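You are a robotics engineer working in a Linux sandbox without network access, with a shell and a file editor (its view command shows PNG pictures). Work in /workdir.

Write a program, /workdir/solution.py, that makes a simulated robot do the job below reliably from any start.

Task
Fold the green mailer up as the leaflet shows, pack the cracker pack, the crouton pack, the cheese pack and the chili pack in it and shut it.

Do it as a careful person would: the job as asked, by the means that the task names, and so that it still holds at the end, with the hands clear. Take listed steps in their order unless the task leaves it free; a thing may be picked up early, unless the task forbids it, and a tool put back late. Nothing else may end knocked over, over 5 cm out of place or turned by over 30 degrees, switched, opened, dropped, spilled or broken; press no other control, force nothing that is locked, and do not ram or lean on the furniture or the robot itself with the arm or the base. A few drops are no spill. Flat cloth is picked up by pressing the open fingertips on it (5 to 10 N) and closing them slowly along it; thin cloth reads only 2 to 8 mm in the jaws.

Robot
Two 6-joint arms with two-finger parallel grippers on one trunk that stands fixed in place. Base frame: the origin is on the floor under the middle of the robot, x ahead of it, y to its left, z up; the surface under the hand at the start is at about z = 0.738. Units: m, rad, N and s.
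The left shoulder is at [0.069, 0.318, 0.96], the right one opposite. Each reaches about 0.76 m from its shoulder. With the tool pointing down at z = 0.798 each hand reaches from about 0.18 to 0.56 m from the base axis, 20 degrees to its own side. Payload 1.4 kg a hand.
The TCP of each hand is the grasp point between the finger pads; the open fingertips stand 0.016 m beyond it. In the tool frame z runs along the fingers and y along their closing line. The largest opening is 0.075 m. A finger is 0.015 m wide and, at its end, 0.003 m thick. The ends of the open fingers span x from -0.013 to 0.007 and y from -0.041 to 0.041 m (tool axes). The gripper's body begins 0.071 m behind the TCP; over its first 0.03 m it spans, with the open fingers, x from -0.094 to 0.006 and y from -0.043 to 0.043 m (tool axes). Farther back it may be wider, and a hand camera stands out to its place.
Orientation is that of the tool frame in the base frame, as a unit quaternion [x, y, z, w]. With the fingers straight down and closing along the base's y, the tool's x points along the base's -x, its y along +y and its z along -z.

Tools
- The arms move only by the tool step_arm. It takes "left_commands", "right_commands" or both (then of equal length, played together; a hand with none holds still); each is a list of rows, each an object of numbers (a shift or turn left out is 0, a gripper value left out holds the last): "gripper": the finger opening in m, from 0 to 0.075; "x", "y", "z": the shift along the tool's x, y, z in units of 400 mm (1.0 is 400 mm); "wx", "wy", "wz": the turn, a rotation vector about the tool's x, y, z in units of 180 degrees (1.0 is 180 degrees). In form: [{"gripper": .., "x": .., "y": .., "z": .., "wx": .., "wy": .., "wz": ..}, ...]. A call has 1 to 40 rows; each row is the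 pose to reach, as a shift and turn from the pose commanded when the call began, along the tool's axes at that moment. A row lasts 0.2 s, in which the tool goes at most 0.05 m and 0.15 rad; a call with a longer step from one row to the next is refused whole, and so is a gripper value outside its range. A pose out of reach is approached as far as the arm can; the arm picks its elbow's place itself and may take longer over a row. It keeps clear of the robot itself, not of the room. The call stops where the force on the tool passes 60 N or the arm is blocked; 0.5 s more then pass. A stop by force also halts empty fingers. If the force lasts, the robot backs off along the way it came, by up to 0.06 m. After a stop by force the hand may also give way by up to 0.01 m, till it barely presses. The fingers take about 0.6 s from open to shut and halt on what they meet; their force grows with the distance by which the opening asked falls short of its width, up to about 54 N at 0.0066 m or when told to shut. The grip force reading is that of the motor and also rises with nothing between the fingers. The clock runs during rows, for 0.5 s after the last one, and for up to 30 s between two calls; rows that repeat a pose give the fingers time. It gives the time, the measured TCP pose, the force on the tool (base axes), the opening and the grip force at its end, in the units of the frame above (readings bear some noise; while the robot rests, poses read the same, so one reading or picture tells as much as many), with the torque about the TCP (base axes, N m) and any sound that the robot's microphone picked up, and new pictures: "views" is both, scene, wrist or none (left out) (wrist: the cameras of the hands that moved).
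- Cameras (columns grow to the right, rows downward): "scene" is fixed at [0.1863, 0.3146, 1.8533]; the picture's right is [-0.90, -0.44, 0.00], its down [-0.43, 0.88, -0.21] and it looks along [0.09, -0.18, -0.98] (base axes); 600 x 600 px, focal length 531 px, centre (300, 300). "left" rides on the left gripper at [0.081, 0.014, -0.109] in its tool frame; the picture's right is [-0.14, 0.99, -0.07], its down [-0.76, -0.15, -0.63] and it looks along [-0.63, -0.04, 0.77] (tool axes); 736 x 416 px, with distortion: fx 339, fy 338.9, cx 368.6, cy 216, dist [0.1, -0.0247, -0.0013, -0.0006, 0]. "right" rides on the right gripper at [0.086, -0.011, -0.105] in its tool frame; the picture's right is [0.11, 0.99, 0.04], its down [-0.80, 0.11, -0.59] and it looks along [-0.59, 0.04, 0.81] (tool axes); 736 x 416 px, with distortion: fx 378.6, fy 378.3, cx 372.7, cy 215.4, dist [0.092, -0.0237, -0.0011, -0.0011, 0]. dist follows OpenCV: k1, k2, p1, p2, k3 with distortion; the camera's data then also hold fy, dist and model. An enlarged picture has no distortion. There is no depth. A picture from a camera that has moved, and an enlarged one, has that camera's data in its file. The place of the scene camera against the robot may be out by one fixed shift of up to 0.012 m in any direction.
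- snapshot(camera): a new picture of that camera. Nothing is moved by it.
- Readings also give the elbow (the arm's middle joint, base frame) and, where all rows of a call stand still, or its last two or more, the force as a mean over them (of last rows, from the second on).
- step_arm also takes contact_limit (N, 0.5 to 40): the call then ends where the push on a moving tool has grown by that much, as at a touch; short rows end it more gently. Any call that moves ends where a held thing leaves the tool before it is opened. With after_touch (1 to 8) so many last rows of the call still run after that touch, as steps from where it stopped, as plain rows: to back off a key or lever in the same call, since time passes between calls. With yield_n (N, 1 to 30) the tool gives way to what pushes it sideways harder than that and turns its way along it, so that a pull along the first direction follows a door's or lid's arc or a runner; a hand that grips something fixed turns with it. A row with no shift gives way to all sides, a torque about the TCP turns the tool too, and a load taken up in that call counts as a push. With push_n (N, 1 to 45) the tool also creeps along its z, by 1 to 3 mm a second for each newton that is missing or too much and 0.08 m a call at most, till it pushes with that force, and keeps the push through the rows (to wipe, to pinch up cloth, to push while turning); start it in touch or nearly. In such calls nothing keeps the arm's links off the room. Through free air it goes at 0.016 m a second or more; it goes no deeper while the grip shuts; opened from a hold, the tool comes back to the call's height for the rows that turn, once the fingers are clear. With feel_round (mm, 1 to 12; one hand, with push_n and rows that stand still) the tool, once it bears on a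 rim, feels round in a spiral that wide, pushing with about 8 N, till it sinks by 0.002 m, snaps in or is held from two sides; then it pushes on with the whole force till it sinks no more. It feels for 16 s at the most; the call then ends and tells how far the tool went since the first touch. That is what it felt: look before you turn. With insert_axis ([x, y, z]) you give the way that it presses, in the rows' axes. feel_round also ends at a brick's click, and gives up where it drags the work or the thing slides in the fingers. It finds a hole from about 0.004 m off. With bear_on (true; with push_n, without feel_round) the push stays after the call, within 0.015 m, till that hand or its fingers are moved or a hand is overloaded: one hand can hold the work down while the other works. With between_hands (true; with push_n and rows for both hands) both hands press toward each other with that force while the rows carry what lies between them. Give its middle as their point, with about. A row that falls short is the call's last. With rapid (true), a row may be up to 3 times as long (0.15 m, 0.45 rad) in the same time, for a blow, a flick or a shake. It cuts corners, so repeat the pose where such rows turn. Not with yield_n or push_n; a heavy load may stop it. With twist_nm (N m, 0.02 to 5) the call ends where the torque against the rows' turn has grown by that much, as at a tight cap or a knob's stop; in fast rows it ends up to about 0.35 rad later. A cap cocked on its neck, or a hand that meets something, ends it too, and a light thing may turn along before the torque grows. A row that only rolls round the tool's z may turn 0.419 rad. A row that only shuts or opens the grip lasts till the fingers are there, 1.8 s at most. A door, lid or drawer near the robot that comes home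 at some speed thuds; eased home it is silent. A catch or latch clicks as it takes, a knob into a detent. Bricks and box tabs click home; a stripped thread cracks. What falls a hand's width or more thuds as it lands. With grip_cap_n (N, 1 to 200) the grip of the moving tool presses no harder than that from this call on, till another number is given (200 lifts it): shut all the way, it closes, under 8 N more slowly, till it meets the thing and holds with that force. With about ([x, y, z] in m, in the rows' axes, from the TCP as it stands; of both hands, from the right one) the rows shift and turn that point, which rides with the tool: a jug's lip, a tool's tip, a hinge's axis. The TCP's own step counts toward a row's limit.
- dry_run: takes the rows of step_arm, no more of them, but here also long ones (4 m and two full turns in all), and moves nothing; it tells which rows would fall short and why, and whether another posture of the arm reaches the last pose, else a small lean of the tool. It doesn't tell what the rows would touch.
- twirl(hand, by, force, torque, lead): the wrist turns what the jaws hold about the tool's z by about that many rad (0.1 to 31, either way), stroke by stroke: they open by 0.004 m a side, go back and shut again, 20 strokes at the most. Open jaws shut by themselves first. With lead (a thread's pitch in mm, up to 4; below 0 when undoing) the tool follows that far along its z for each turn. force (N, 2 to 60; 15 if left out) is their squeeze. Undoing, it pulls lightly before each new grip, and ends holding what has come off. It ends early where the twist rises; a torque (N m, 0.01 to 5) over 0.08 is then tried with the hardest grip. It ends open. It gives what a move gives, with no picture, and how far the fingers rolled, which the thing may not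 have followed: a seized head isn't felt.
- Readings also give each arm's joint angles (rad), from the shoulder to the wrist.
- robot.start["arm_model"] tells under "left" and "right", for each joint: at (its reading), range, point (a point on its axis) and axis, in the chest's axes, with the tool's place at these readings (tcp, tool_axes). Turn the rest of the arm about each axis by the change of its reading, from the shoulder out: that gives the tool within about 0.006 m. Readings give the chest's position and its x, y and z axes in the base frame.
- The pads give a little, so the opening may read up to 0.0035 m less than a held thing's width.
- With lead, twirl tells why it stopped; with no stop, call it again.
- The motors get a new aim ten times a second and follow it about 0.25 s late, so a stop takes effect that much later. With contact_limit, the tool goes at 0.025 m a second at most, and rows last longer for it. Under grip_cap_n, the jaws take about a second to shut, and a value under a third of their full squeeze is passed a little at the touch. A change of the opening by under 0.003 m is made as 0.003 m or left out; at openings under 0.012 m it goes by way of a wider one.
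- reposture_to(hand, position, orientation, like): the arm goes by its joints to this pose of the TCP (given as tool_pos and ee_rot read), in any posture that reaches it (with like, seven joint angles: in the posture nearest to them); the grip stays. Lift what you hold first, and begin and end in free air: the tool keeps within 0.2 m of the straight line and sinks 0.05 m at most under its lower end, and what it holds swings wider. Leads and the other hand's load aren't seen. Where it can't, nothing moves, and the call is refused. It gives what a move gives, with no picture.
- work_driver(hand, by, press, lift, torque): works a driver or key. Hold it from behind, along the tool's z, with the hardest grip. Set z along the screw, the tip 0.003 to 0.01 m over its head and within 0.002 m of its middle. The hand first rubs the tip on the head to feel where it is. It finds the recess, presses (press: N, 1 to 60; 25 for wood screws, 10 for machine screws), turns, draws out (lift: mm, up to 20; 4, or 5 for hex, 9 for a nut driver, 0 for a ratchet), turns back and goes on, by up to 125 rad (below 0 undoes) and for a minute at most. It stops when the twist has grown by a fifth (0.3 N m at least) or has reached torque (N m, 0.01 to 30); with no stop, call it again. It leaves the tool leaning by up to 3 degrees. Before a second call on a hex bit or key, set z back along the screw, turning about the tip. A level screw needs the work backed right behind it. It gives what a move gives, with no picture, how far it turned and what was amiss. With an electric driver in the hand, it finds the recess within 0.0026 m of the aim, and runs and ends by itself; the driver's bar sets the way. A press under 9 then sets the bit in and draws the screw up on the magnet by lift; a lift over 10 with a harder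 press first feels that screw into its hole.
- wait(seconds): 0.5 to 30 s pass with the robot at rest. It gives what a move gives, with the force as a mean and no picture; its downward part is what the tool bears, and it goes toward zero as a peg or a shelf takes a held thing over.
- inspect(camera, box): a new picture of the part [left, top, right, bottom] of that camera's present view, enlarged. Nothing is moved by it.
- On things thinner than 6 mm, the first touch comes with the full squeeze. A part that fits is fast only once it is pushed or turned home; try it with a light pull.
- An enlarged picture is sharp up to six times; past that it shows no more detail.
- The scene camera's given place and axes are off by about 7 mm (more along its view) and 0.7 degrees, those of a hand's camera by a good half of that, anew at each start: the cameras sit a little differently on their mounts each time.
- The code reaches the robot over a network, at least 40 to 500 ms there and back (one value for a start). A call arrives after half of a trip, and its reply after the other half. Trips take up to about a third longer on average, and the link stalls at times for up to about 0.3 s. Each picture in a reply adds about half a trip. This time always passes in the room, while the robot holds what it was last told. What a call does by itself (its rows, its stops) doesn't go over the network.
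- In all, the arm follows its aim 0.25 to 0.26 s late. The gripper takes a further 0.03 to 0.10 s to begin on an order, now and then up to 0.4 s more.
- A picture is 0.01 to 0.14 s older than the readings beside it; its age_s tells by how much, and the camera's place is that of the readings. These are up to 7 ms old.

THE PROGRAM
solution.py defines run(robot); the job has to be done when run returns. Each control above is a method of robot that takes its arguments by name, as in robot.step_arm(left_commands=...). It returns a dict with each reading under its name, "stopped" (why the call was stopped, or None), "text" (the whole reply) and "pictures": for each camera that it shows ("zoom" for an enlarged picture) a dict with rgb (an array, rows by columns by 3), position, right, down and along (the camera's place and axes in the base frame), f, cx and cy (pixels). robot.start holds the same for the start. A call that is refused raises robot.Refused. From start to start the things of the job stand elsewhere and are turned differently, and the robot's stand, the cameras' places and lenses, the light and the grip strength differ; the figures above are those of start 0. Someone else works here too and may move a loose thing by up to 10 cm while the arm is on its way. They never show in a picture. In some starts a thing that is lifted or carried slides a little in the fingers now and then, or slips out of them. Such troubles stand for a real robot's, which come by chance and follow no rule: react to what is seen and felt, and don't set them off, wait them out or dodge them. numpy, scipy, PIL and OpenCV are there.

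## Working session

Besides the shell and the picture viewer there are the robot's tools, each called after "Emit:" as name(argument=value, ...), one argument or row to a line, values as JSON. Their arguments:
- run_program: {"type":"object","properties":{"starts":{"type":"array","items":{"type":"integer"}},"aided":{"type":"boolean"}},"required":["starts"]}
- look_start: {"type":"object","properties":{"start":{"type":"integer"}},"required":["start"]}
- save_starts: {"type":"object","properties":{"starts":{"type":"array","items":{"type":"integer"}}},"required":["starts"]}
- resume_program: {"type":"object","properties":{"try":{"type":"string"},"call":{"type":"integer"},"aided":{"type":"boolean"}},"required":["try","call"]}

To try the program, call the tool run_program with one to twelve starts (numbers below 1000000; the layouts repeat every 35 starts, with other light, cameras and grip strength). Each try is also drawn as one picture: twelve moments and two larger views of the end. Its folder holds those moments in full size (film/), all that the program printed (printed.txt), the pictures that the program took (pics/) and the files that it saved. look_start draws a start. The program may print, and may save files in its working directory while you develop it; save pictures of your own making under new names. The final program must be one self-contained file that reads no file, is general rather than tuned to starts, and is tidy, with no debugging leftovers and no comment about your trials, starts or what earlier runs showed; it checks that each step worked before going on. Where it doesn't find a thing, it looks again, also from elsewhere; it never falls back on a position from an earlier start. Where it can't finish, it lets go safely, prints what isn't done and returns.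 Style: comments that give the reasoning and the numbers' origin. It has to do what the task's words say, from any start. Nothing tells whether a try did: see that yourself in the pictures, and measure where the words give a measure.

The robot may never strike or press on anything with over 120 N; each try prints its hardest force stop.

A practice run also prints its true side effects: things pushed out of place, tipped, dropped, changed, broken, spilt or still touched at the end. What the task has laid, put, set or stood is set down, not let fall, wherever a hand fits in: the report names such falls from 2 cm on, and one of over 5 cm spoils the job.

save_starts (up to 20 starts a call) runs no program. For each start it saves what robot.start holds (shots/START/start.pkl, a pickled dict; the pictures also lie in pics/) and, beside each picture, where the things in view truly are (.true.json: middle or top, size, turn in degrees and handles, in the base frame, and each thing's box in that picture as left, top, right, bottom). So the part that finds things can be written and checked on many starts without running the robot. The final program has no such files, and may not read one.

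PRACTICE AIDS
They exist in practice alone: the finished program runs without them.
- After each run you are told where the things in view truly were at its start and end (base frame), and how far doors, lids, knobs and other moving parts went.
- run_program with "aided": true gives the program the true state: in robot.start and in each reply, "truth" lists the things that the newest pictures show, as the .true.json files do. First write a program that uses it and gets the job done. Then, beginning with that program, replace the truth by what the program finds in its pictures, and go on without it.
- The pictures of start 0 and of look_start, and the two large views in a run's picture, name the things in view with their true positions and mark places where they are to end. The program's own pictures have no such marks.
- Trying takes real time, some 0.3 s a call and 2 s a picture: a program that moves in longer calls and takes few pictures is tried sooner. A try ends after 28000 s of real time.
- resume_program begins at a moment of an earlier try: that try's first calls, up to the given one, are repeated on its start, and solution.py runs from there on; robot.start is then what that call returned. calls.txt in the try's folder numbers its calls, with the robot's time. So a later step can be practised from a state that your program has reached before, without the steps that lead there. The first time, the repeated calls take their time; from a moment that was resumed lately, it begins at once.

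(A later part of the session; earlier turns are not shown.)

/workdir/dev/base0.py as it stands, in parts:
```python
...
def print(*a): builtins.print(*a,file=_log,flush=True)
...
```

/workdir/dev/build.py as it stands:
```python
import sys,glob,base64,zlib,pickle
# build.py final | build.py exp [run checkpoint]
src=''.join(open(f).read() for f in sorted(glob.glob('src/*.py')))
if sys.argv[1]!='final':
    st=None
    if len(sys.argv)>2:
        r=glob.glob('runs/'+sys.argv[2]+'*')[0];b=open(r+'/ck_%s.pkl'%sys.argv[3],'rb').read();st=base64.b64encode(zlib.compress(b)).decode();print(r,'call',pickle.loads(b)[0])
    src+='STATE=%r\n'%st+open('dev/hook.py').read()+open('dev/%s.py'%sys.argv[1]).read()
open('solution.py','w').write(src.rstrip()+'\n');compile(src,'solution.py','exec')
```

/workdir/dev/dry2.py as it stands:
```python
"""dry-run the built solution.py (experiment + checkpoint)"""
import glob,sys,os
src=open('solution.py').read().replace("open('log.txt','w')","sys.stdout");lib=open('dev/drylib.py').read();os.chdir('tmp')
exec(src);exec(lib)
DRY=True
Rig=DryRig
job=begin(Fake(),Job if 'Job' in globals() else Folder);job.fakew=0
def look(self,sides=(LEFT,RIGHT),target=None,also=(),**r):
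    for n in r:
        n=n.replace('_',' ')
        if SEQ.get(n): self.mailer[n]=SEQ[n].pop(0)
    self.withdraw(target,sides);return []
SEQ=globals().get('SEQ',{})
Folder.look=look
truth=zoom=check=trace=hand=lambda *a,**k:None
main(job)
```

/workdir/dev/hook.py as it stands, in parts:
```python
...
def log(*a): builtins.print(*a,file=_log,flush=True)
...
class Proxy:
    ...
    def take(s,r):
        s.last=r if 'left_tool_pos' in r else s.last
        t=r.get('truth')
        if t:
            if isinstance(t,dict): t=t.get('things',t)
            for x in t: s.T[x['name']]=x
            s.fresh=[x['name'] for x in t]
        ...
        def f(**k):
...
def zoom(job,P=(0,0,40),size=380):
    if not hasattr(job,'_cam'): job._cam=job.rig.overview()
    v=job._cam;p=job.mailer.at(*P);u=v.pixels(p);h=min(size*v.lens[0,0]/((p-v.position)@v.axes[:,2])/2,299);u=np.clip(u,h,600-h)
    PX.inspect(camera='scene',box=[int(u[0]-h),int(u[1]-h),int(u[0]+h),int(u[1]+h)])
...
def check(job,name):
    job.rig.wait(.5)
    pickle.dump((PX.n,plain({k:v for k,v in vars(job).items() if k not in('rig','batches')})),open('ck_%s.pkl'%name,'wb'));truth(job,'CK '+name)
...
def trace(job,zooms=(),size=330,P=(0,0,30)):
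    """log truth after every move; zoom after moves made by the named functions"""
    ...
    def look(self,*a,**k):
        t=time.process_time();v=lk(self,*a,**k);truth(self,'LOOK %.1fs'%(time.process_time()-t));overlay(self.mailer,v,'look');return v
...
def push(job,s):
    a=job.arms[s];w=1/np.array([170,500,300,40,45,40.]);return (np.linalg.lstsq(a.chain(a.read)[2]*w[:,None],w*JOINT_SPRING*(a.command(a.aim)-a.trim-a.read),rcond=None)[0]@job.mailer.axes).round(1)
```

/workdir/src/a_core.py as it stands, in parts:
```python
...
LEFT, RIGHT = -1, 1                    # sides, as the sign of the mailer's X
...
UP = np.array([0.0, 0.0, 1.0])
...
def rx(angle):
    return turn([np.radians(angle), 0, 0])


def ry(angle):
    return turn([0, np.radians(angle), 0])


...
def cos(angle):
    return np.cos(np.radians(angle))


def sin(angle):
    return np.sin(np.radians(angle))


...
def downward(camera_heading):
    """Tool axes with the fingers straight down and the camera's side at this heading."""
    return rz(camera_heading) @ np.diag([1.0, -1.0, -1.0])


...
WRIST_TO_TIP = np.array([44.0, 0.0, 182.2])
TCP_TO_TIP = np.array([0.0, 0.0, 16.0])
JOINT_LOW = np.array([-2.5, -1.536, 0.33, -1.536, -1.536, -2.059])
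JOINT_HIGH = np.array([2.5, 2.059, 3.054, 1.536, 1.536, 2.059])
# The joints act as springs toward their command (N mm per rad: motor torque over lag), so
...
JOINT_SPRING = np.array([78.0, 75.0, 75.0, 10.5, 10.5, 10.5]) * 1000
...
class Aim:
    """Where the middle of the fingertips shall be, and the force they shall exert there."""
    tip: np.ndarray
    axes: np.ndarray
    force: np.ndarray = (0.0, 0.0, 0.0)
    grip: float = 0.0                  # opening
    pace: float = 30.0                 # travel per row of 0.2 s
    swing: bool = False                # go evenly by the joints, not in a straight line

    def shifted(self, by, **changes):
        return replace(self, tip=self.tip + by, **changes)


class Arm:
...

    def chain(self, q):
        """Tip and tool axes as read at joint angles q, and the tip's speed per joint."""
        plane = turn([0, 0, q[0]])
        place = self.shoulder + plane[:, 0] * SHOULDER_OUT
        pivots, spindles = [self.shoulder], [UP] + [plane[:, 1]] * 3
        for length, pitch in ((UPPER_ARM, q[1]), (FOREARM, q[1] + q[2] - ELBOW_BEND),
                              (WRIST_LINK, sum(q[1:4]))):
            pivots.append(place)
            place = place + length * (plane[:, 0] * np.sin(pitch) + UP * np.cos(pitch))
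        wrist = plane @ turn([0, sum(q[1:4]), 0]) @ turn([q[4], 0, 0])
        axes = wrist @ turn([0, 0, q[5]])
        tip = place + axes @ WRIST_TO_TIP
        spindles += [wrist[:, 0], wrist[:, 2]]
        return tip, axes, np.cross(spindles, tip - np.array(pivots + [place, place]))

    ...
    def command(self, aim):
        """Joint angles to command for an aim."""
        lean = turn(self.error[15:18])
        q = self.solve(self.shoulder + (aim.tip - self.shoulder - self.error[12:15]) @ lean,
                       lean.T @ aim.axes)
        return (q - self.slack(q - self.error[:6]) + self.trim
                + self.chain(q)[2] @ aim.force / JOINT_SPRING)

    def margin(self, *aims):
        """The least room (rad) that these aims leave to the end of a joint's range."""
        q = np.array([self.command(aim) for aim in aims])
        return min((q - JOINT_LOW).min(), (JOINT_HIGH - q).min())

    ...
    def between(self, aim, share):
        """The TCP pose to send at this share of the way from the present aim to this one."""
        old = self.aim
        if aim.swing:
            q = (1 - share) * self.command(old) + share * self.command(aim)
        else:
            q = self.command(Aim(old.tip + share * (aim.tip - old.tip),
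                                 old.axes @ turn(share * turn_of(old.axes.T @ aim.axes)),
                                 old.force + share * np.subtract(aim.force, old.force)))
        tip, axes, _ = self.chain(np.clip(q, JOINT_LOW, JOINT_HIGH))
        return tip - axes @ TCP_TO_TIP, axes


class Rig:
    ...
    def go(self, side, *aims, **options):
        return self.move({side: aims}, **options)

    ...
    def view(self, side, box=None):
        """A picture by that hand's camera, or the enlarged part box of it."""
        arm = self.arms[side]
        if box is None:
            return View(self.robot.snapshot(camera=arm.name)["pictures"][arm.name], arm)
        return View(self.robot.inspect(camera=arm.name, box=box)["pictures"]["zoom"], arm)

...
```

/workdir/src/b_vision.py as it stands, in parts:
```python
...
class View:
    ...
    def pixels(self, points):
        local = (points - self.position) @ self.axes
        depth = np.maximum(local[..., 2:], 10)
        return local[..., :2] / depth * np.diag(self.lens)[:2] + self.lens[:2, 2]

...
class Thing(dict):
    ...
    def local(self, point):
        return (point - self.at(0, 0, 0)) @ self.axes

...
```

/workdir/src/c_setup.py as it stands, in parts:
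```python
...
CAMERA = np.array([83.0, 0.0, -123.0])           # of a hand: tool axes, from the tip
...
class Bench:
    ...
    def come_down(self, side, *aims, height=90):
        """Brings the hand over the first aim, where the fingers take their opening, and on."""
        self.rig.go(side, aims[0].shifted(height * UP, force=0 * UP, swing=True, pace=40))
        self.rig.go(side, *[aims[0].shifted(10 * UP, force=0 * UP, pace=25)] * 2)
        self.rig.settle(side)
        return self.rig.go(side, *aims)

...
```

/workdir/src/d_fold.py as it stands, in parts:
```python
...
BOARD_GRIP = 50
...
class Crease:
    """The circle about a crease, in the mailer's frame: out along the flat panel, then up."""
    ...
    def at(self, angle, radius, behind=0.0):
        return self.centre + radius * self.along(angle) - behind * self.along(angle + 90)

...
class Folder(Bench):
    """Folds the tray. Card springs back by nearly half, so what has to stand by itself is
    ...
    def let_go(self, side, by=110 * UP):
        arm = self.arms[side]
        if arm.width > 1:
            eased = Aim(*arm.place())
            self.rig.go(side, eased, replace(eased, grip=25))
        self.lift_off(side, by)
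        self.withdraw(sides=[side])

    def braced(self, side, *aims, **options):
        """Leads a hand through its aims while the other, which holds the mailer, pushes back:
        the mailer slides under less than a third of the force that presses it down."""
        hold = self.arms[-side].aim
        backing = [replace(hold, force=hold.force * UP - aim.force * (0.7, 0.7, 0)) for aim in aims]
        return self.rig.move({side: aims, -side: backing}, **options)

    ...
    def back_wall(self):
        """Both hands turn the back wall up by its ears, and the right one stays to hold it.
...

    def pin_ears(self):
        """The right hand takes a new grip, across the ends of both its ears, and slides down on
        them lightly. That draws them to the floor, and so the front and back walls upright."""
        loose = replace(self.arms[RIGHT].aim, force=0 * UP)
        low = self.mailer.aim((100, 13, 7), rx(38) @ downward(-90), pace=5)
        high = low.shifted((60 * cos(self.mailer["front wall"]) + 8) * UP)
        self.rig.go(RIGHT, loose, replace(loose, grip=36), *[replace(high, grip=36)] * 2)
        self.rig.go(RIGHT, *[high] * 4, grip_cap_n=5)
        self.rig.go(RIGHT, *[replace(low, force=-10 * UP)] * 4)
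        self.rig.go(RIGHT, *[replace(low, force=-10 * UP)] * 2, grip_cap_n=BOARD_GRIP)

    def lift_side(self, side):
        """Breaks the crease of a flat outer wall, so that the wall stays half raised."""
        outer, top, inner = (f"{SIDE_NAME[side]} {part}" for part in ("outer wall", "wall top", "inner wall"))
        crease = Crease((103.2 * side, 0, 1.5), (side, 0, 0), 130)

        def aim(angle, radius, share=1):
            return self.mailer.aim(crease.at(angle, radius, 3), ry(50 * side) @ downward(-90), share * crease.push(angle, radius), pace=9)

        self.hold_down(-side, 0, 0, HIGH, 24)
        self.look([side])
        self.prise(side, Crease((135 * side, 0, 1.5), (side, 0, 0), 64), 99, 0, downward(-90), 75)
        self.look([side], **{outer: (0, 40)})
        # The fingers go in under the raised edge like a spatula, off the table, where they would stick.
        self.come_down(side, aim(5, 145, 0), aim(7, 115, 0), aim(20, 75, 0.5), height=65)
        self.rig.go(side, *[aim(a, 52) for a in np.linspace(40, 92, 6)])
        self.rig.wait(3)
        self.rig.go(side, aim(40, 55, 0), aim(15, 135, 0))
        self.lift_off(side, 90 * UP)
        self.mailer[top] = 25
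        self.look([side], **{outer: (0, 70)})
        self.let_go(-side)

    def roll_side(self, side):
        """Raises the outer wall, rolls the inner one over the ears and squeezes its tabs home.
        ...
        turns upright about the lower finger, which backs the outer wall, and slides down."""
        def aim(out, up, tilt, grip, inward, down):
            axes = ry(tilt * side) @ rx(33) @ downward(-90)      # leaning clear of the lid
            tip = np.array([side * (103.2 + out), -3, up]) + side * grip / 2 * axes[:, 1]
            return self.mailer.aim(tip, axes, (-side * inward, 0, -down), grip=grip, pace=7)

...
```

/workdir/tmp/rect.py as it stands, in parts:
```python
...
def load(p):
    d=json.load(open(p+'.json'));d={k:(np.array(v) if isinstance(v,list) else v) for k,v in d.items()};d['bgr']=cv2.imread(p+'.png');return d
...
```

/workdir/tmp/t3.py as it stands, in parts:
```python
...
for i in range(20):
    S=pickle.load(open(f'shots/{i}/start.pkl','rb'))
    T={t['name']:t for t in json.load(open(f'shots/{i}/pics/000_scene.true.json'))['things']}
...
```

```bash
cd /workdir && cat runs/042*/log.txt | tail -32 | cut -c1-200
```

```text
 #349 back_wall:23 l tip[-101 60 45] off[-1 1 -1] w2 F[0.1 -0.2 -3.7] d(-2 -3 0) lbe=90 lfe=90 liw=1 low=42 lwt=26 rbe=89 riw=1 row=46 rwt=13
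 #350 back_wall:20 r tip[101 61 47] off[1 2 1] w30 F[-0.2 -0.3 -0.8] d(-2 -3 0) lbe=90 lfe=90 liw=1 low=42 lwt=26 rbe=87 riw=1 row=46 rwt=13
 #351 back_wall:23 r tip[100 62 44] off[0 3 -2] w2 F[-0.1 -0.3 -4.3] d(-1 -3 0) lbe=90 lfe=90 liw=1 low=42 lwt=26 rbe=90 riw=1 row=46 rwt=13
 #352 back_wall:27 l tip[-100 28 29] off[0 -1 -1] w2 F[-0. 0.3 -3.7] d(-1 -3 0) lbe=90 lfe=90 liw=1 low=42 lwt=26 rbe=90 rfe=92 riw=1 row=46 rwt=13
 #353 back_wall:20 l tip[-101 27 30] off[-1 0 1] w30 F[0.1 0.1 -0.3] d(-1 -3 0) lbe=89 lfe=90 liw=1 low=42 lwt=26 rbe=90 rfe=92 riw=1 row=46 rwt=13
 #354 back_wall:23 l tip[-101 27 30] off[-1 0 1] w2 F[0.2 0.1 -4.3] d(-1 -3 0) lbe=90 lfe=90 liw=1 low=42 lwt=26 rbe=90 rfe=92 riw=1 row=46 rwt=13
 #355 back_wall:20 r tip[100 28 30] off[0 2 1] w30 F[-0. -0.2 -0. ] d(-1 -3 0) lbe=90 lfe=90 liw=1 low=42 lwt=26 rbe=87 rfe=92 riw=1 row=46 rwt=13
 #356 back_wall:23 r tip[100 28 30] off[0 1 1] w2 F[0.1 -0.2 -3.7] d(-1 -3 0) lbe=90 lfe=90 liw=1 low=42 lwt=26 rbe=90 rfe=92 riw=1 row=46 rwt=13
 #357 back_wall:27 l tip[-98 22 23] off[2 -1 0] w2 F[-0.2 1. -4.6] d(2 -0 1) TILT1 lbe=89 lfe=90 liw=1 low=42 lwt=26 rbe=91 rfe=92 riw=1 row=45 rwt=13
 #358 pin_ears:6 r tip[101 15 24] off[1 2 -2] w36 F[0.1 -1.5 2.5] d(2 -1 1) TILT1 lbe=89 lfe=90 liw=1 low=42 lwt=26 rbe=91 rfe=92 riw=1 row=42 rwt=13
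 #361 pin_ears:7 r tip[101 15 26] off[1 2 -1] w3 F[-0.2 -0.7 1. ] d(2 -1 1) TILT1 lbe=89 lfe=90 liw=1 low=42 lwt=26 rbe=91 rfe=92 riw=1 row=42 rwt=13
 #363 pin_ears:8 r tip[100 13 5] off[0 0 -2] w3 F[0.3 -0.7 -8.2] d(-0 -1 2) lbe=89 lfe=90 liw=1 low=42 lwt=26 rbe=91 rfe=92 riw=1 row=42 rwt=13
 #365 pin_ears:9 r tip[100 13 4] off[0 0 -3] w2 F[0.4 -1.2 -7.5] d(-0 -1 2) lbe=89 lfe=90 liw=1 low=42 lwt=26 rbe=91 rfe=92 riw=1 row=42 rwt=13
 #367 let_go:4 l tip[-101 21 22] off[0 0 0] w25 F[-0.1 -0.2 0.7] d(-0 -1 2) lbe=89 lfe=90 liw=1 low=42 lwt=26 rbe=91 rfe=92 riw=1 row=42 rwt=13
LOOK 0.4s #371 t=727 est(397.8 -2.4 -88.9) d(-3.8 2.4 -3.1 0.9) tilt0 fw=80/78 bw=92/92 l=-1/0 lfe=90/90 lbe=89/89 low=?/43 lwt=?/25 rfe=92/90 rbe=91/87 row=42/40 rwt=13/25 riw=1/0 
CK bw #372 t=728 est(397.8 -2.4 -88.9) d(-3.8 2.4 -3.1 0.9) tilt0 fw=80/78 bw=92/92 l=-1/0 lfe=90/90 lbe=89/89 low=?/43 lwt=?/25 rfe=92/90 rbe=91/87 row=42/40 rwt=13/25 riw=1/0 
 #376 roll_side:10 l tip[-220 -3 60] off[-1 0 -1] w60 F[0.4 -0.1 -0.4] d(-2 -4 1) bw=92 fw=80 liw=1 low=42 lwt=26 rbe=91 rfe=92 riw=1 row=42 rwt=13
 #377 roll_side:13 l tip[-183 -5 60] off[1 -2 -3] w60 F[0.4 0.1 -0.1] d(-2 -4 1) bw=92 lbe=89 lfe=90 liw=1 low=46 lwt=26 rbe=91 rfe=92 riw=1 row=42 rwt=13
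 #378 roll_side:13 l tip[-125 -6 74] off[4 -3 1] w60 F[0.8 0. -0.6] d(-2 -4 1) lbe=89 lfe=90 liw=3 llw=-3 low=79 lwt=32 rbe=91 rfe=92 riw=1 row=42 rwt=13
 #379 roll_side:13 l tip[-90 -7 65] off[-4 -4 -6] w60 F[4.3 0.6 -2.8] d(-1 -4 1) lbe=90 lfe=92 liw=11 llw=-5 low=90 lwt=52 rbe=92 rfe=92 riw=1 row=42 rwt=13
 #380 roll_side:13 l tip[-86 -6 60] off[-1 -3 -3] w50 F[2.8 0.3 -3.3] d(-1 -4 -0) lbe=90 lfe=96 liw=19 llw=-3 low=90 lwt=65 rbe=92 rfe=92 riw=1 row=42 rwt=13
 #381 roll_side:13 l tip[-83 -4 54] off[1 -1 0] w45 F[1.6 -0.1 -3.6] d(-1 -3 -0) lbe=90 lfe=96 liw=38 llw=-2 low=90 lwt=66 rbe=92 rfe=92 riw=1 row=42 rwt=13
 #382 roll_side:13 l tip[-83 -2 41] off[1 1 2] w42 F[1.1 -0.6 -2.8] d(-1 -3 -0) lbe=90 lfe=94 liw=68 llw=-2 low=90 lwt=60 rbe=92 rfe=92 riw=1 row=42 rwt=13
 #383 roll_side:13 l tip[-88 1 28] off[2 4 6] w29 F[1.6 -0. -3.4] d(-0 -3 -0) fw=81 lbe=90 lfe=92 liw=97 low=90 lwt=57 rbe=92 rfe=92 riw=1 row=42 rwt=13
   > 384 stopped in row 1 (left hand): the held thing left the tool; the commanded pose is now the measured one
 #384 roll_side:13 l tip[-97 4 26] off[0 0 0] w14 F[-0. -0. 0.] d(-0 0 1) TILT1 lbe=90 lfe=90 liw=114 llw=-2 low=90 lwt=59 rbe=92 rfe=92 riw=1 row=42 rwt=13
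 #385 roll_side:14 l tip[-97 1 25] off[3 4 7] w8 F[1.5 1.4 -5. ] d(1 -2 1) lbe=90 lfe=90 liw=119 llw=-2 low=90 lwt=60 rbe=92 rfe=93 riw=1 row=42 rwt=13
 #386 t=749 est(397.8 -2.4 -88.9) d(-1.8 -0.6 -3.1 0.9) tilt0 fw=?/78 bw=?/92 lfe=90/90 lbe=90/89 low=90/43 lwt=60/25 liw=119/0 llw=-2/0 rfe=93/90 rbe=92/87 row=42/40 rwt=13/25 riw=1/0 
CK r #387 t=750 est(397.8 -2.4 -88.9) d(-1.8 -0.6 -3.1 0.9) tilt0 fw=?/78 bw=?/92 lfe=90/90 lbe=90/89 low=90/43 lwt=60/25 liw=119/0 llw=-2/0 rfe=93/90 rbe=92/87 row=42/40 rwt=13/25 riw=1/0 
 #388 let_go:4 l tip[-94 4 26] off[3 3 2] w25 F[-0.6 -0.9 1.2] d(-2 -2 -0) fw=83 lbe=90 lfe=89 liw=106 low=89 lwt=55 rbe=91 rfe=91 riw=1 row=42 rwt=13
 #392 t=757 est(397.8 -2.4 -88.9) d(-2.8 7.4 -3.1 0.9) tilt2 fw=80/78 bw=91/92 l=-1/0 lfe=?/90 lbe=89/89 low=?/43 lwt=?/25 rfe=92/90 rbe=92/87 row=42/40 rwt=13/25 riw=1/0 
real 200 cpu 2
```

```bash
cd /workdir
python3 - <<'E'
import pickle,numpy as np
from scipy.spatial.transform import Rotation
P=[]
for i in range(20):
    s=pickle.load(open(f'shots/{i}/start.pkl','rb'))
    for h in('left','right'):
        R=Rotation.from_quat(s[h+'_ee_rot']).as_matrix();p=s['pictures'][h]
        P.append(np.r_[(np.array(p['position'])-s[h+'_tool_pos'])@R*1000-(0,0,16),np.array(p['along'])@R])
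P=np.array(P);print(P.min(0).round(2),P.max(0).round(2))
d=open('/workdir/src/d_fold.py').read()
a=d.index('    def pin_ears');b=d.index('    def lift_side')
d=d[:a]+'''    def pin_ears(self):
        """The right hand holds both walls upright, for a side wall can't close over ears that
        stand askew: its rail bears the front ear down, and its fingertips grip the back one."""
        def aim(angle, lean, press, grip=30):
            # The rail's edge lies on the ear 22 mm from the wall: 64 mm from the wall's crease
            # and 20 degrees ahead of it.
            axes = rx(lean) @ downward(-90)
            edge = Crease((100, -64, 1.5), (0, -1, 0), 200).at(angle + 20, 64)
            return self.mailer.aim(edge - axes @ (6, 0, -87), axes, -press * UP, grip=grip, pace=5)

        stands = self.mailer["front wall"]
        loose = replace(self.arms[RIGHT].aim, force=0 * UP)
        self.rig.go(RIGHT, loose, replace(loose, grip=30), aim(stands, 53, 0).shifted(8 * UP))
        self.rig.go(RIGHT, aim(stands, 53, 6), aim(stands, 53, 6))
        self.rig.go(RIGHT, *[aim(95, 53, 6)] * 3)
        self.rig.go(RIGHT, *[aim(95, 53, 14)] * 2)
        self.rig.go(RIGHT, aim(95, 53, 14, 0), grip_cap_n=BOARD_GRIP)

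'''+d[b:]
open('/workdir/src/d_fold.py','w').write(d)
E
cat > dev/g7.py <<'E'
SEQ={'back wall':[0,90]}
def main(job):
    trace(job,('pin_ears',))
    pe=Folder.pin_ears
    def pin(self):
        check(job,'pre');pe(self)
    Folder.pin_ears=pin
    z=zoom
    def zz(*a): z(*a);truth(job)
    globals()['zoom']=zz
    job.back_wall();check(job,'bw')
    job.roll_side(LEFT);zoom(job);check(job,'r')
    job.let_go(LEFT);zoom(job)
E
python3 dev/build.py g7 035 ls && python3 dev/dry2.py | grep pin_ | cut -c1-250
```

```text
[  77.73  -13.11 -124.95   -0.66   -0.13    0.75] [ 9.0540e+01  1.4950e+01 -1.1892e+02 -5.4000e-01  1.1000e-01  8.4000e-01]
runs/035_start8 call 332
   pin_ears   r finger~right front ear 5@0; r rail~right front ear 11@2; r cam~table 10@2
   pin_ears   r finger~right front ear 11@0; r rail~right front ear 3@0; r cam~table 2@0
   pin_ears   r finger~right front ear 11@0; r rail~right front ear 1@0; r cam~table -3@0; r cam~front wall 1@0; r finger~right outer wall 11@0
   pin_ears   r finger~right outer wall 11@0; r rail~right front ear 1@0; r cam~front wall 1@0; r cam~table -3@0
   pin_ears   r finger~right front ear 3@0; r rail~right front ear 1@0; r cam~front wall 1@0; r cam~table -3@0
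```

```bash
cd /workdir && sed -i 's/, 53, /, 52, /g' src/d_fold.py && python3 dev/build.py g7 035 ls
```

```text
runs/035_start8 call 332
```

Emit:
resume_program(
  try="035_start8",
  call=332,
  aided=true,
)

```text
start 8: the program ran to its end; ended at 757 s after 62 calls; force stops 0; side effects: tb box right back ear is still touched; tb box right front ear is still touched; picture: runs/043_start8/film.png
truly, at the start (base frame, m): green mailer middle [0.374, 0.178, 0.75], turned -50.0 degrees; cracker pack middle [0.361, -0.101, 0.757], turned 89.0 degrees; green mailer inside top [0.377, 0.18, 0.751], turned -50.0 degrees; crouton pack middle [0.461, 0.555, 0.757], turned -126.0 degrees; cheese pack middle [0.566, 0.522, 0.757], turned -176.0 degrees; chili pack middle [0.421, -0.282, 0.757], turned 89.0 degrees; green mailer left outer wall middle [0.287, 0.281, 0.75], turned to 0.0 degrees (shut 90.0, open 0.0); green mailer left wall top middle [0.265, 0.308, 0.75], turned to 0.0 degrees (shut 90.0, open 0.0); green mailer left front ear middle [0.219, 0.216, 0.75], turned to -0.0 degrees (shut 90.0, open 0.0); green mailer left inner wall middle [0.243, 0.334, 0.75], turned to 0.0 degrees (shut 90.0, open 0.0); green mailer left back ear middle [0.363, 0.337, 0.75], turned to 0.0 degrees (shut 90.0, open 0.0); green mailer front wall middle [0.301, 0.116, 0.75], turned to 0.0 degrees (shut 90.0, open 0.0); green mailer right front ear middle [0.384, 0.019, 0.75], turned to -0.0 degrees (shut 90.0, open 0.0); green mailer back wall middle [0.447, 0.239, 0.75], turned to -0.0 degrees (shut 90.0, open 0.0); green mailer left lid wing middle [0.446, 0.389, 0.75], turned to 0.0 degrees (shut 90.0, open 0.0); green mailer right outer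 wall middle [0.461, 0.074, 0.75], turned to 0.0 degrees (shut 90.0, open 0.0)
truly, at the end (base frame, m): green mailer middle [0.398, 0.002, 0.751], turned -89.0 degrees; green mailer inside top [0.402, 0.002, 0.753], turned -89.0 degrees; crouton pack middle [0.461, 0.555, 0.757], turned -126.0 degrees; cheese pack middle [0.566, 0.522, 0.757], turned -176.0 degrees; chili pack middle [0.494, -0.327, 0.757], turned 176.0 degrees; green mailer right back ear middle [0.435, -0.097, 0.779], turned to 90.1 degrees (shut 90.0, open 0.0); green mailer right outer wall middle [0.401, -0.127, 0.768], turned to 35.7 degrees (shut 90.0, open 0.0); green mailer right front ear middle [0.366, -0.098, 0.779], turned to 91.1 degrees (shut 90.0, open 0.0); green mailer right wall top middle [0.401, -0.155, 0.788], turned to 12.6 degrees (shut 90.0, open 0.0); green mailer right inner wall middle [0.402, -0.178, 0.814], turned to 1.1 degrees (shut 90.0, open 0.0); green mailer back wall middle [0.462, 0.003, 0.783], turned to 91.3 degrees (shut 90.0, open 0.0); green mailer right lid wing middle [0.463, -0.114, 0.876], turned to -0.7 degrees (shut 90.0, open 0.0); green mailer front wall middle [0.335, 0.001, 0.782], turned to 91.5 degrees (shut 90.0, open 0.0); green mailer lid middle [0.461, 0.002, 0.877], turned to -1.4 degrees (shut 90.0, open 0.0); green mailer left back ear middle [0.431, 0.103, 0.782], turned to 88.6 degrees (shut 90.0, open 0.0); green mailer left front ear middle [0.362, 0.102, 0.782], turned to 89.5 degrees (shut 90.0, open 0.0)
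truly, parts that move: green mailer left outer wall turns from 90 (shut) to 0 (open) degrees: 0 at the start, 0 to 90.2 on the way, 50.8 at the end; green mailer left wall top turns from 90 (shut) to 0 (open) degrees: 0 at the start, 0 to 67.6 on the way, 37.6 at the end; green mailer left front ear turns from 90 (shut) to 0 (open) degrees: -0 at the start, -0 to 90.3 on the way, 89.5 at the end; green mailer left inner wall turns from 90 (shut) to 0 (open) degrees: 0 at the start, 0 to 113.2 on the way, 62.9 at the end; green mailer left back ear turns from 90 (shut) to 0 (open) degrees: 0 at the start, 0 to 90.8 on the way, 88.6 at the end; green mailer front wall turns from 90 (shut) to 0 (open) degrees: 0 at the start, 0 to 92.1 on the way, 91.5 at the end; green mailer right front ear turns from 90 (shut) to 0 (open) degrees: -0 at the start, -0 to 92.6 on the way, 91.1 at the end; green mailer back wall turns from 90 (shut) to 0 (open) degrees: -0 at the start, -0.1 to 92.1 on the way, 91.3 at the end
```

```bash
cd /workdir && cat runs/043*/log.txt | sed -n '/CK pre/,$p' | sed -E 's/ (riw|rwt|row)=[^ ]*//g' | cut -c1-170
```

```text
CK pre #358 t=709 est(395.0 0.0 -90.0) d(-1.0 -2.0 -3.1 1.0) tilt1 fw=?/79 lfe=90/90 lbe=89/89 low=42/43 lwt=26/25 liw=1/0 rfe=92/90 rbe=90/87 
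 #359 pin_ears:12 r tip[100 20 24] off[0 2 0] w30 F[0.4 -2.5 2.7] d(2 -1 1) TILT1 lbe=89 lfe=90 liw=1 low=42 lwt=26 rbe=90 rfe=92
 #361 t=711 est(395.0 0.0 -90.0) d(-1.0 -2.0 -3.1 1.0) tilt1 fw=?/79 lfe=90/90 lbe=89/89 low=42/43 lwt=26/25 liw=1/0 rfe=92/90 rbe=90/87 
 #362 pin_ears:13 r tip[100 19 18] off[0 1 2] w30 F[0.1 -0.7 -5.2] d(2 -1 1) TILT1 lbe=89 lfe=90 liw=1 low=42 lwt=26 rbe=90 rfe=93
 #363 t=715 est(395.0 0.0 -90.0) d(-1.0 -2.0 -3.1 1.0) tilt1 fw=?/79 lfe=90/90 lbe=89/89 low=42/43 lwt=26/25 liw=1/0 rfe=93/90 rbe=90/87 
 #364 pin_ears:14 r tip[101 36 14] off[1 1 3] w30 F[-0.5 1.8 -8.4] d(-1 1 2) lbe=88 lfe=89 liw=1 low=42 lwt=26 rbe=90 rfe=92
 #365 t=717 est(395.0 0.0 -90.0) d(1.0 1.0 -3.1 2.0) tilt0 fw=?/79 lfe=89/90 lbe=88/89 low=42/43 lwt=26/25 liw=1/0 rfe=92/90 rbe=90/87 
 #366 pin_ears:15 r tip[100 33 11] off[0 -2 0] w30 F[-0. 0.7 -13.4] d(-1 1 2) lbe=88 lfe=89 liw=1 low=42 lwt=26 rbe=90 rfe=92
 #367 t=720 est(395.0 0.0 -90.0) d(1.0 1.0 -3.1 2.0) tilt0 fw=?/79 lfe=89/90 lbe=88/89 low=42/43 lwt=26/25 liw=1/0 rfe=92/90 rbe=90/87 
 #368 pin_ears:16 r tip[98 32 10] off[-2 -3 -1] w2 F[0.8 -1.4 -10.4] d(-2 1 2) lbe=88 lfe=88 liw=1 low=42 lwt=26 rbe=89 rfe=91
 #369 t=721 est(395.0 0.0 -90.0) d(1.0 2.0 -3.1 2.0) tilt0 fw=?/79 lfe=88/90 lbe=88/89 low=42/43 lwt=26/25 liw=1/0 rfe=91/90 rbe=89/87 
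 #370 let_go:4 l tip[-101 21 21] off[0 0 0] w25 F[-0.1 -0.4 0.7] d(-2 1 2) lbe=88 lfe=88 liw=1 low=42 lwt=26 rbe=89 rfe=91
LOOK 0.5s #374 t=728 est(399.8 -0.9 -88.8) d(-2.8 1.9 -3.1 0.8) tilt0 fw=92/91 bw=92/91 lfe=88/90 lbe=88/89 low=?/43 lwt=?/25 liw=1/0 rfe=91/90 rbe=90/87 
CK bw #375 t=730 est(399.8 -0.9 -88.8) d(-2.8 1.9 -3.1 0.8) tilt0 fw=92/91 bw=92/91 lfe=88/90 lbe=88/89 low=?/43 lwt=?/25 liw=1/0 rfe=91/90 rbe=90/87 
 #379 roll_side:10 l tip[-219 -3 60] off[0 0 -1] w60 F[0.4 -0.1 -0.9] d(-2 -3 1) bw=92 fw=92 lfe=88 liw=1 low=42 lwt=26 rbe=90 rfe=91
 #380 roll_side:13 l tip[-183 -5 61] off[1 -2 -2] w60 F[1.7 0.6 -2.3] d(-3 -3 -0) bw=92 lbe=88 lfe=88 liw=1 low=46 lwt=26 rbe=90 rfe=91
 #381 roll_side:13 l tip[-126 -7 72] off[3 -4 -1] w60 F[2.1 0.4 -2.3] d(-3 -3 -0) bw=92 lbe=89 lfe=89 liw=2 llw=-3 low=79 lwt=32 rbe=90 rfe=91
 #382 roll_side:13 l tip[-93 -7 64] off[-8 -4 -7] w59 F[7.9 2.5 -5.6] d(-2 -1 -0) bw=92 lbe=90 lfe=90 liw=11 llw=-5 low=89 lwt=51 rbe=90 rfe=91
 #383 roll_side:13 l tip[-87 -6 59] off[-2 -3 -3] w50 F[5.5 2.2 -7.8] d(-2 -1 -0) bw=92 lbe=90 lfe=90 liw=17 llw=-2 low=90 lwt=67 rbe=90 rfe=91
 #384 roll_side:13 l tip[-84 -5 53] off[0 -2 0] w46 F[1.9 0.5 -5.2] d(-2 -1 -0) fw=92 lbe=90 lfe=90 liw=36 llw=-2 low=90 lwt=68 rbe=90 rfe=91
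 #385 roll_side:13 l tip[-84 -1 40] off[0 2 2] w42 F[0.9 -0.7 -2.3] d(-2 -1 -0) fw=91 lbe=90 lfe=90 liw=62 llw=-1 low=90 lwt=67 rbe=90 rfe=91
 #386 roll_side:13 l tip[-89 1 26] off[1 4 4] w30 F[0.9 -1.2 -0.6] d(-2 -1 -0) bw=91 fw=91 lbe=90 lfe=90 liw=87 low=90 lwt=67 rbe=90 rfe=91
 #387 roll_side:13 l tip[-96 1 22] off[2 4 4] w14 F[1.2 -0.9 -0.2] d(-2 -1 -0) bw=91 fw=91 lbe=90 lfe=90 liw=108 low=90 lwt=66 rbe=90 rfe=91
 #388 roll_side:14 l tip[-100 2 22] off[0 5 4] w8 F[1.1 -0.9 -0.8] d(-2 -1 -0) bw=91 lbe=90 lfe=90 liw=113 low=90 lwt=67 rbe=90 rfe=91
 #389 t=750 est(399.8 -0.9 -88.8) d(-0.8 1.9 -3.1 -0.2) tilt0 fw=?/91 bw=91/91 lfe=90/90 lbe=90/89 low=90/43 lwt=67/25 liw=113/0 rfe=91/90 rbe=90/87 
CK r #390 t=751 est(399.8 -0.9 -88.8) d(-0.8 1.9 -3.1 -0.2) tilt0 fw=?/91 bw=91/91 lfe=90/90 lbe=90/89 low=90/43 lwt=67/25 liw=113/0 rfe=91/90 rbe=90/87 
 #391 let_go:4 l tip[-98 4 22] off[2 2 0] w26 F[-0.7 -1.4 2.6] d(-2 -1 -0) bw=91 fw=91 lbe=90 lfe=90 liw=104 low=89 lwt=62 rbe=90 rfe=91
 #394 t=757 est(399.8 -0.9 -88.8) d(-1.8 2.9 -3.1 -0.2) tilt1 fw=92/91 bw=91/91 l=-1/0 lfe=90/90 lbe=89/89 low=?/43 lwt=?/25 rfe=91/90 rbe=90/87 
real 206 cpu 2
```

```bash
cd /workdir
python3 - <<'E'
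c=open('/workdir/src/a_core.py').read()
c=c.replace('''    swing: bool = False                # go evenly by the joints, not in a straight line
''','''    swing: bool = False                # go evenly by the joints, not in a straight line
    at: np.ndarray = (0.0, 0.0, 0.0)   # where on the hand the force acts, if not at the tips
''')
c=c.replace('''    def chain(self, q):
        """Tip and tool axes as read at joint angles q, and the tip's speed per joint."""''','''    def chain(self, q, at=(0, 0, 0)):
        """Tip and tool axes as read at joint angles q, and a hand's point's speed per joint."""''')
c=c.replace("np.cross(spindles, tip - np.array(pivots + [place, place]))","np.cross(spindles, tip + axes @ at - np.array(pivots + [place, place]))")
c=c.replace("+ self.chain(q)[2] @ aim.force / JOINT_SPRING)","+ self.chain(q, aim.at)[2] @ aim.force / JOINT_SPRING)")
c=c.replace("old.force + share * np.subtract(aim.force, old.force)))","old.force + share * np.subtract(aim.force, old.force),\n                                 at=old.at + share * np.subtract(aim.at, old.at)))")
c=c.replace("TCP_TO_TIP = np.array([0.0, 0.0, 16.0])\n","TCP_TO_TIP = np.array([0.0, 0.0, 16.0])\nRAIL = np.array([6.0, 0.0, -87.0])     # the edge of the rail that the fingers run on, from the tip\n")
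open('/workdir/src/a_core.py','w').write(c)
d=open('/workdir/src/d_fold.py').read()
d=d.replace("edge - axes @ (6, 0, -87)","edge - axes @ RAIL")
a=d.index('        def aim(out, up, tilt, grip')
d=d[:a]+'''        def aim(out, up, tilt, grip, inward, down, **more):
            axes = ry(tilt * side) @ rx(47) @ downward(-90)      # leaning clear of the lid
            tip = np.array([side * (103.2 + out), 25, up]) + side * grip / 2 * axes[:, 1]
            return self.mailer.aim(tip, axes, (-side * inward, 0, -down), grip=grip, pace=7, **more)

        self.come_down(side, aim(135, 38, 50, 60, 0, 0), height=60)
        self.braced(side, *[aim(*row) for row in (
            (100, 40, 50, 60, 0.5, 0), (45, 50, 50, 60, 2, 0), (2, 48, 50, 60, 2.5, 1.5), (2, 48, 35, 50, 2.5, 2.5),
            (2, 46, 20, 45, 2, 3.5), (2, 35, 10, 42, 1.5, 3.5), (2, 22, 5, 30, 1.5, 2), (2, 20, 0, 14, 1.5, 1),
            (-3.4, 20, 0, 0, 1, 1), (-3.4, 20, 0, 0, 1, 1))], grip_cap_n=BOARD_GRIP)
        for grip in (9, 0, 9, 0):
            self.braced(side, *[aim(-3.4, 10, 0, grip, 0, 22, at=RAIL)] * 3)

'''
open('/workdir/src/d_fold.py','w').write(d)
h=open('/workdir/dev/hook.py').read()
h=h.replace("a.chain(a.read)[2]*w","a.chain(a.read,a.aim.at)[2]*w")
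open('/workdir/dev/hook.py','w').write(h)
E
cat > dev/g7.py <<'E'
def main(job):
    trace(job)
    job.roll_side(LEFT);zoom(job);check(job,'r')
    job.let_go(LEFT);zoom(job);truth(job)
    job.mailer.update({'left outer wall':90,'left wall top':90,'left inner wall':90});job.look([LEFT]);check(job,'p')
E
python3 dev/build.py g7 043 bw && python3 dev/dry2.py | sed -E 's/r (finger|rail|cam)~[a-z ]*-?[0-9]+@[0-9]+;? ?//g' | cut -c1-250
```

```text
runs/043_start8 call 375
   roll_side   l finger~left inner wall 0@2; l rail~left inner wall 0@2; l cam~left inner wall 10@2; l wrist~left inner wall 1@2; l finger~left back ear 5@6; l rail~left front ear 10@7; l finger~left front ear 1@8
   roll_side   l finger~left back ear 1@0; l rail~left front ear 1@0; l cam~table 7@0
   roll_side   l finger~left back ear 1@0; l rail~left front ear 4@0; l cam~table 7@0; 
   roll_side   l finger~left back ear 1@0; l rail~left front ear 1@0; l cam~table 7@0; 
   roll_side   l finger~left back ear 1@0; l rail~left front ear 4@0; l cam~table 7@0; 
   lift_off   l finger~left back ear 1@0; l rail~left front ear 4@0; l cam~table 7@0; l finger~left front ear 1@1
```

Emit:
resume_program(
  try="043_start8",
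  call=375,
  aided=true,
)

```text
start 8: the program ran to its end; ended at 762 s after 17 calls; force stops 0; side effects: tb box right back ear is still touched; tb box right front ear is still touched; picture: runs/044_start8/film.png
truly, at the start (base frame, m): green mailer middle [0.374, 0.178, 0.75], turned -50.0 degrees; cracker pack middle [0.361, -0.101, 0.757], turned 89.0 degrees; green mailer inside top [0.377, 0.18, 0.751], turned -50.0 degrees; crouton pack middle [0.461, 0.555, 0.757], turned -126.0 degrees; cheese pack middle [0.566, 0.522, 0.757], turned -176.0 degrees; chili pack middle [0.421, -0.282, 0.757], turned 89.0 degrees; green mailer left outer wall middle [0.287, 0.281, 0.75], turned to 0.0 degrees (shut 90.0, open 0.0); green mailer left wall top middle [0.265, 0.308, 0.75], turned to 0.0 degrees (shut 90.0, open 0.0); green mailer left front ear middle [0.219, 0.216, 0.75], turned to -0.0 degrees (shut 90.0, open 0.0); green mailer left inner wall middle [0.243, 0.334, 0.75], turned to 0.0 degrees (shut 90.0, open 0.0); green mailer left back ear middle [0.363, 0.337, 0.75], turned to 0.0 degrees (shut 90.0, open 0.0); green mailer front wall middle [0.301, 0.116, 0.75], turned to 0.0 degrees (shut 90.0, open 0.0); green mailer right front ear middle [0.384, 0.019, 0.75], turned to -0.0 degrees (shut 90.0, open 0.0); green mailer back wall middle [0.447, 0.239, 0.75], turned to -0.0 degrees (shut 90.0, open 0.0); green mailer left lid wing middle [0.446, 0.389, 0.75], turned to 0.0 degrees (shut 90.0, open 0.0); green mailer right outer wall middle [0.461, 0.074, 0.75], turned to 0.0 degrees (shut 90.0, open 0.0)
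truly, at the end (base frame, m): green mailer middle [0.4, 0.002, 0.751], turned -90.0 degrees; green mailer inside top [0.404, 0.002, 0.752], turned -90.0 degrees; crouton pack middle [0.461, 0.555, 0.757], turned -126.0 degrees; cheese pack middle [0.566, 0.522, 0.757], turned -176.0 degrees; chili pack middle [0.494, -0.327, 0.757], turned 176.0 degrees; green mailer right back ear middle [0.435, -0.098, 0.779], turned to 89.9 degrees (shut 90.0, open 0.0); green mailer right outer wall middle [0.401, -0.127, 0.768], turned to 35.7 degrees (shut 90.0, open 0.0); green mailer right front ear middle [0.366, -0.098, 0.779], turned to 90.8 degrees (shut 90.0, open 0.0); green mailer right wall top middle [0.401, -0.155, 0.789], turned to 12.6 degrees (shut 90.0, open 0.0); green mailer right inner wall middle [0.401, -0.178, 0.814], turned to 1.1 degrees (shut 90.0, open 0.0); green mailer back wall middle [0.463, 0.002, 0.782], turned to 91.3 degrees (shut 90.0, open 0.0); green mailer right lid wing middle [0.464, -0.115, 0.876], turned to -0.7 degrees (shut 90.0, open 0.0); green mailer front wall middle [0.337, 0.001, 0.782], turned to 91.5 degrees (shut 90.0, open 0.0); green mailer lid middle [0.463, 0.001, 0.876], turned to -1.4 degrees (shut 90.0, open 0.0); green mailer left front ear middle [0.365, 0.101, 0.781], turned to 89.5 degrees (shut 90.0, open 0.0); green mailer tuck flap middle [0.463, 0.0, 0.967], turned to 0.0 degrees (shut 90.0, open 0.0)
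truly, parts that move: green mailer left outer wall turns from 90 (shut) to 0 (open) degrees: 0 at the start, 0 to 90 on the way, 89.1 at the end; green mailer left wall top turns from 90 (shut) to 0 (open) degrees: 0 at the start, 0 to 69.4 on the way, 38.3 at the end; green mailer left front ear turns from 90 (shut) to 0 (open) degrees: -0 at the start, -0 to 90.3 on the way, 89.5 at the end; green mailer left inner wall turns from 90 (shut) to 0 (open) degrees: 0 at the start, 0 to 111.2 on the way, 65 at the end; green mailer left back ear turns from 90 (shut) to 0 (open) degrees: 0 at the start, 0 to 90.8 on the way, 88.6 at the end; green mailer front wall turns from 90 (shut) to 0 (open) degrees: 0 at the start, 0 to 92.1 on the way, 91.5 at the end; green mailer right front ear turns from 90 (shut) to 0 (open) degrees: -0 at the start, -0 to 92.6 on the way, 90.8 at the end; green mailer back wall turns from 90 (shut) to 0 (open) degrees: -0 at the start, -0.1 to 92.1 on the way, 91.3 at the end
```

```bash
cd /workdir && cat runs/044*/log.txt | sed -E 's/ (riw|rwt|row)=[^ ]*//g' | cut -c1-170
```

```text
 #378 roll_side:10 l tip[-219 26 61] off[0 1 0] w60 F[-0.5 -0.5 1. ] d(-2 -3 1) bw=92 liw=1 low=42 lwt=26 rbe=90 rfe=91
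 #379 roll_side:11 l tip[-97 38 37] off[3 13 17] w9 F[2.6 2.9 -7.9] d(-1 0 -1) lbe=90 lfe=90 liw=111 llw=-1 low=90 lwt=69 rbe=90 rfe=90
 #380 roll_side:16 l tip[-102 24 12] off[-6 -1 2] w10 F[2.2 1.4 -26.1] d(-1 0 -1) lbe=90 lfe=90 liw=111 low=90 lwt=69 rbe=90 rfe=90
 #381 roll_side:16 l tip[-104 24 12] off[-4 -1 2] w9 F[2. 2.2 -26.8] d(-1 0 -1) lbe=90 lfe=90 liw=111 low=90 lwt=69 rbe=90 rfe=90
 #382 roll_side:16 l tip[-101 25 13] off[-6 0 3] w10 F[2.2 1.5 -26.3] d(-1 0 -1) lbe=90 lfe=90 liw=109 low=90 lwt=69 rbe=90 rfe=90
 #383 roll_side:16 l tip[-103 26 13] off[-3 1 3] w9 F[2.2 2.6 -27.2] d(-1 0 -1) lbe=90 lfe=90 liw=111 low=90 lwt=69 rbe=90 rfe=90
CK r #385 t=753 est(399.8 -0.9 -88.8) d(0.2 0.9 -3.1 -1.2) tilt0 fw=?/91 bw=?/91 lfe=90/90 lbe=90/89 low=90/43 lwt=69/25 liw=111/0 rfe=90/90 rbe=90/87 
 #386 let_go:4 l tip[-97 31 20] off[6 5 7] w25 F[-0.5 -0. -1. ] d(-1 0 -1) lbe=90 lfe=90 liw=103 low=89 lwt=64 rbe=90 rfe=90
 #389 t=760 est(399.8 -0.9 -88.8) d(0.2 2.9 -3.1 -1.2) tilt1 fw=92/91 bw=91/91 l=-1/0 lfe=?/90 lbe=89/89 low=?/43 lwt=?/25 rfe=91/90 rbe=90/87 
LOOK 0.1s #391 t=761 est(405.0 9.5 -92.2) d(-5.0 -7.5 -3.1 2.2) tilt1 fw=92/91 bw=91/91 l=-1/0 lfe=90/90 lbe=89/89 low=?/90 lwt=?/90 liw=?/90 rfe=91/90 rbe=90/87 
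CK p #392 t=762 est(405.0 9.5 -92.2) d(-5.0 -7.5 -3.1 2.2) tilt1 fw=92/91 bw=91/91 l=-1/0 lfe=90/90 lbe=89/89 low=?/90 lwt=?/90 liw=?/90 rfe=91/90 rbe=90/87 
real 78 cpu 1
```

```bash
cd /workdir && grep -h -i -E "heard|sound|thud|click|microphone" runs/*/log.txt runs/*/printed.txt runs/*/calls.txt 2>/dev/null | cut -c1-160 | sort | uniq -c | head; cat > dev/g7.py <<'E'
def peek(job,side,P,size):
    v=job.rig.view(side);p=job.mailer.at(*P);u=v.pixels(p);h=size*v.lens[0,0]/((p-v.position)@v.axes[:,2])/2
    return job.rig.view(side,[int(u[0]-h),int(u[1]-h),int(u[0]+h),int(u[1]+h)])
def eye(job,side,cam,P,fingers):
    z=np.subtract(P,cam);z=z/np.linalg.norm(z);f=np.array(fingers,float);f-=z*(f@z);f/=np.linalg.norm(f)
    Z=z*cos(45)+f*sin(45);X=z*sin(45)-f*cos(45);X=-X
    R=np.c_[X,np.cross(Z,X),Z]
    a=job.mailer.aim(np.array(cam)-R@CAMERA,R,grip=75,swing=True);log(job.mailer.local(a.tip),job.arms[side].margin(a))
    job.rig.go(side,a,a)
def main(job):
    job.mailer.update({'left outer wall':90,'left wall top':71,'left inner wall':108,'front wall':84,'back wall':90,'x':389,'y':3,'yaw':-87})
    eye(job,LEFT,(-30,-110,150),(-96,33,3),(0,-1,-1))
    if not DRY: peek(job,LEFT,(-96,33,3),70)
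E
python3 dev/build.py g7 040 p && python3 dev/dry2.py | sed -E 's/r (finger|rail|cam)~[a-z ]*-?[0-9]+@[0-9]+;? ?//g' | cut -c1-250
```

```text
runs/040_start8 call 399
[-75. -34.  31.] 0.4607441013069047
   eye   l finger~lid 0@0; l rail~lid 1@0; l wrist~tuck flap 1@0; l tip~left outer wall 2@0; l wrist~lid 0@0
```

```bash
cd /workdir && cat >> dev/hook.py <<'E'
def peek(job,side,P,size):
    if DRY: return
    v=job.rig.view(side);p=job.mailer.at(*P);u=v.pixels(p);h=size*v.lens[0,0]/((p-v.position)@v.axes[:,2])/2;u=np.clip(u,h,np.array(v.mask.shape[::-1])-h)
    return job.rig.view(side,[int(u[0]-h),int(u[1]-h),int(u[0]+h),int(u[1]+h)])
E
cat > dev/g7.py <<'E'
def main(job):
    job.mailer.update({'left outer wall':90,'left wall top':71,'left inner wall':108,'front wall':84,'back wall':90,'x':389,'y':3,'yaw':-87})
    a=job.mailer.aim((-45,-15,90),rx(25)@downward(-90),grip=75,swing=True)
    job.rig.go(LEFT,a.shifted(50*UP),a,a)
    peek(job,LEFT,(-96,33,3),70);truth(job)
    for k in PX.fresh:
        if 'left' in k: log(PX.T[k])
E
python3 dev/build.py g7 040 p && python3 dev/dry2.py | sed -E 's/r (finger|rail|cam)~[a-z ]*-?[0-9]+@[0-9]+;? ?//g' | cut -c1-250
```

```text
runs/040_start8 call 399
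   main  ARMS 17@1 qc 
```

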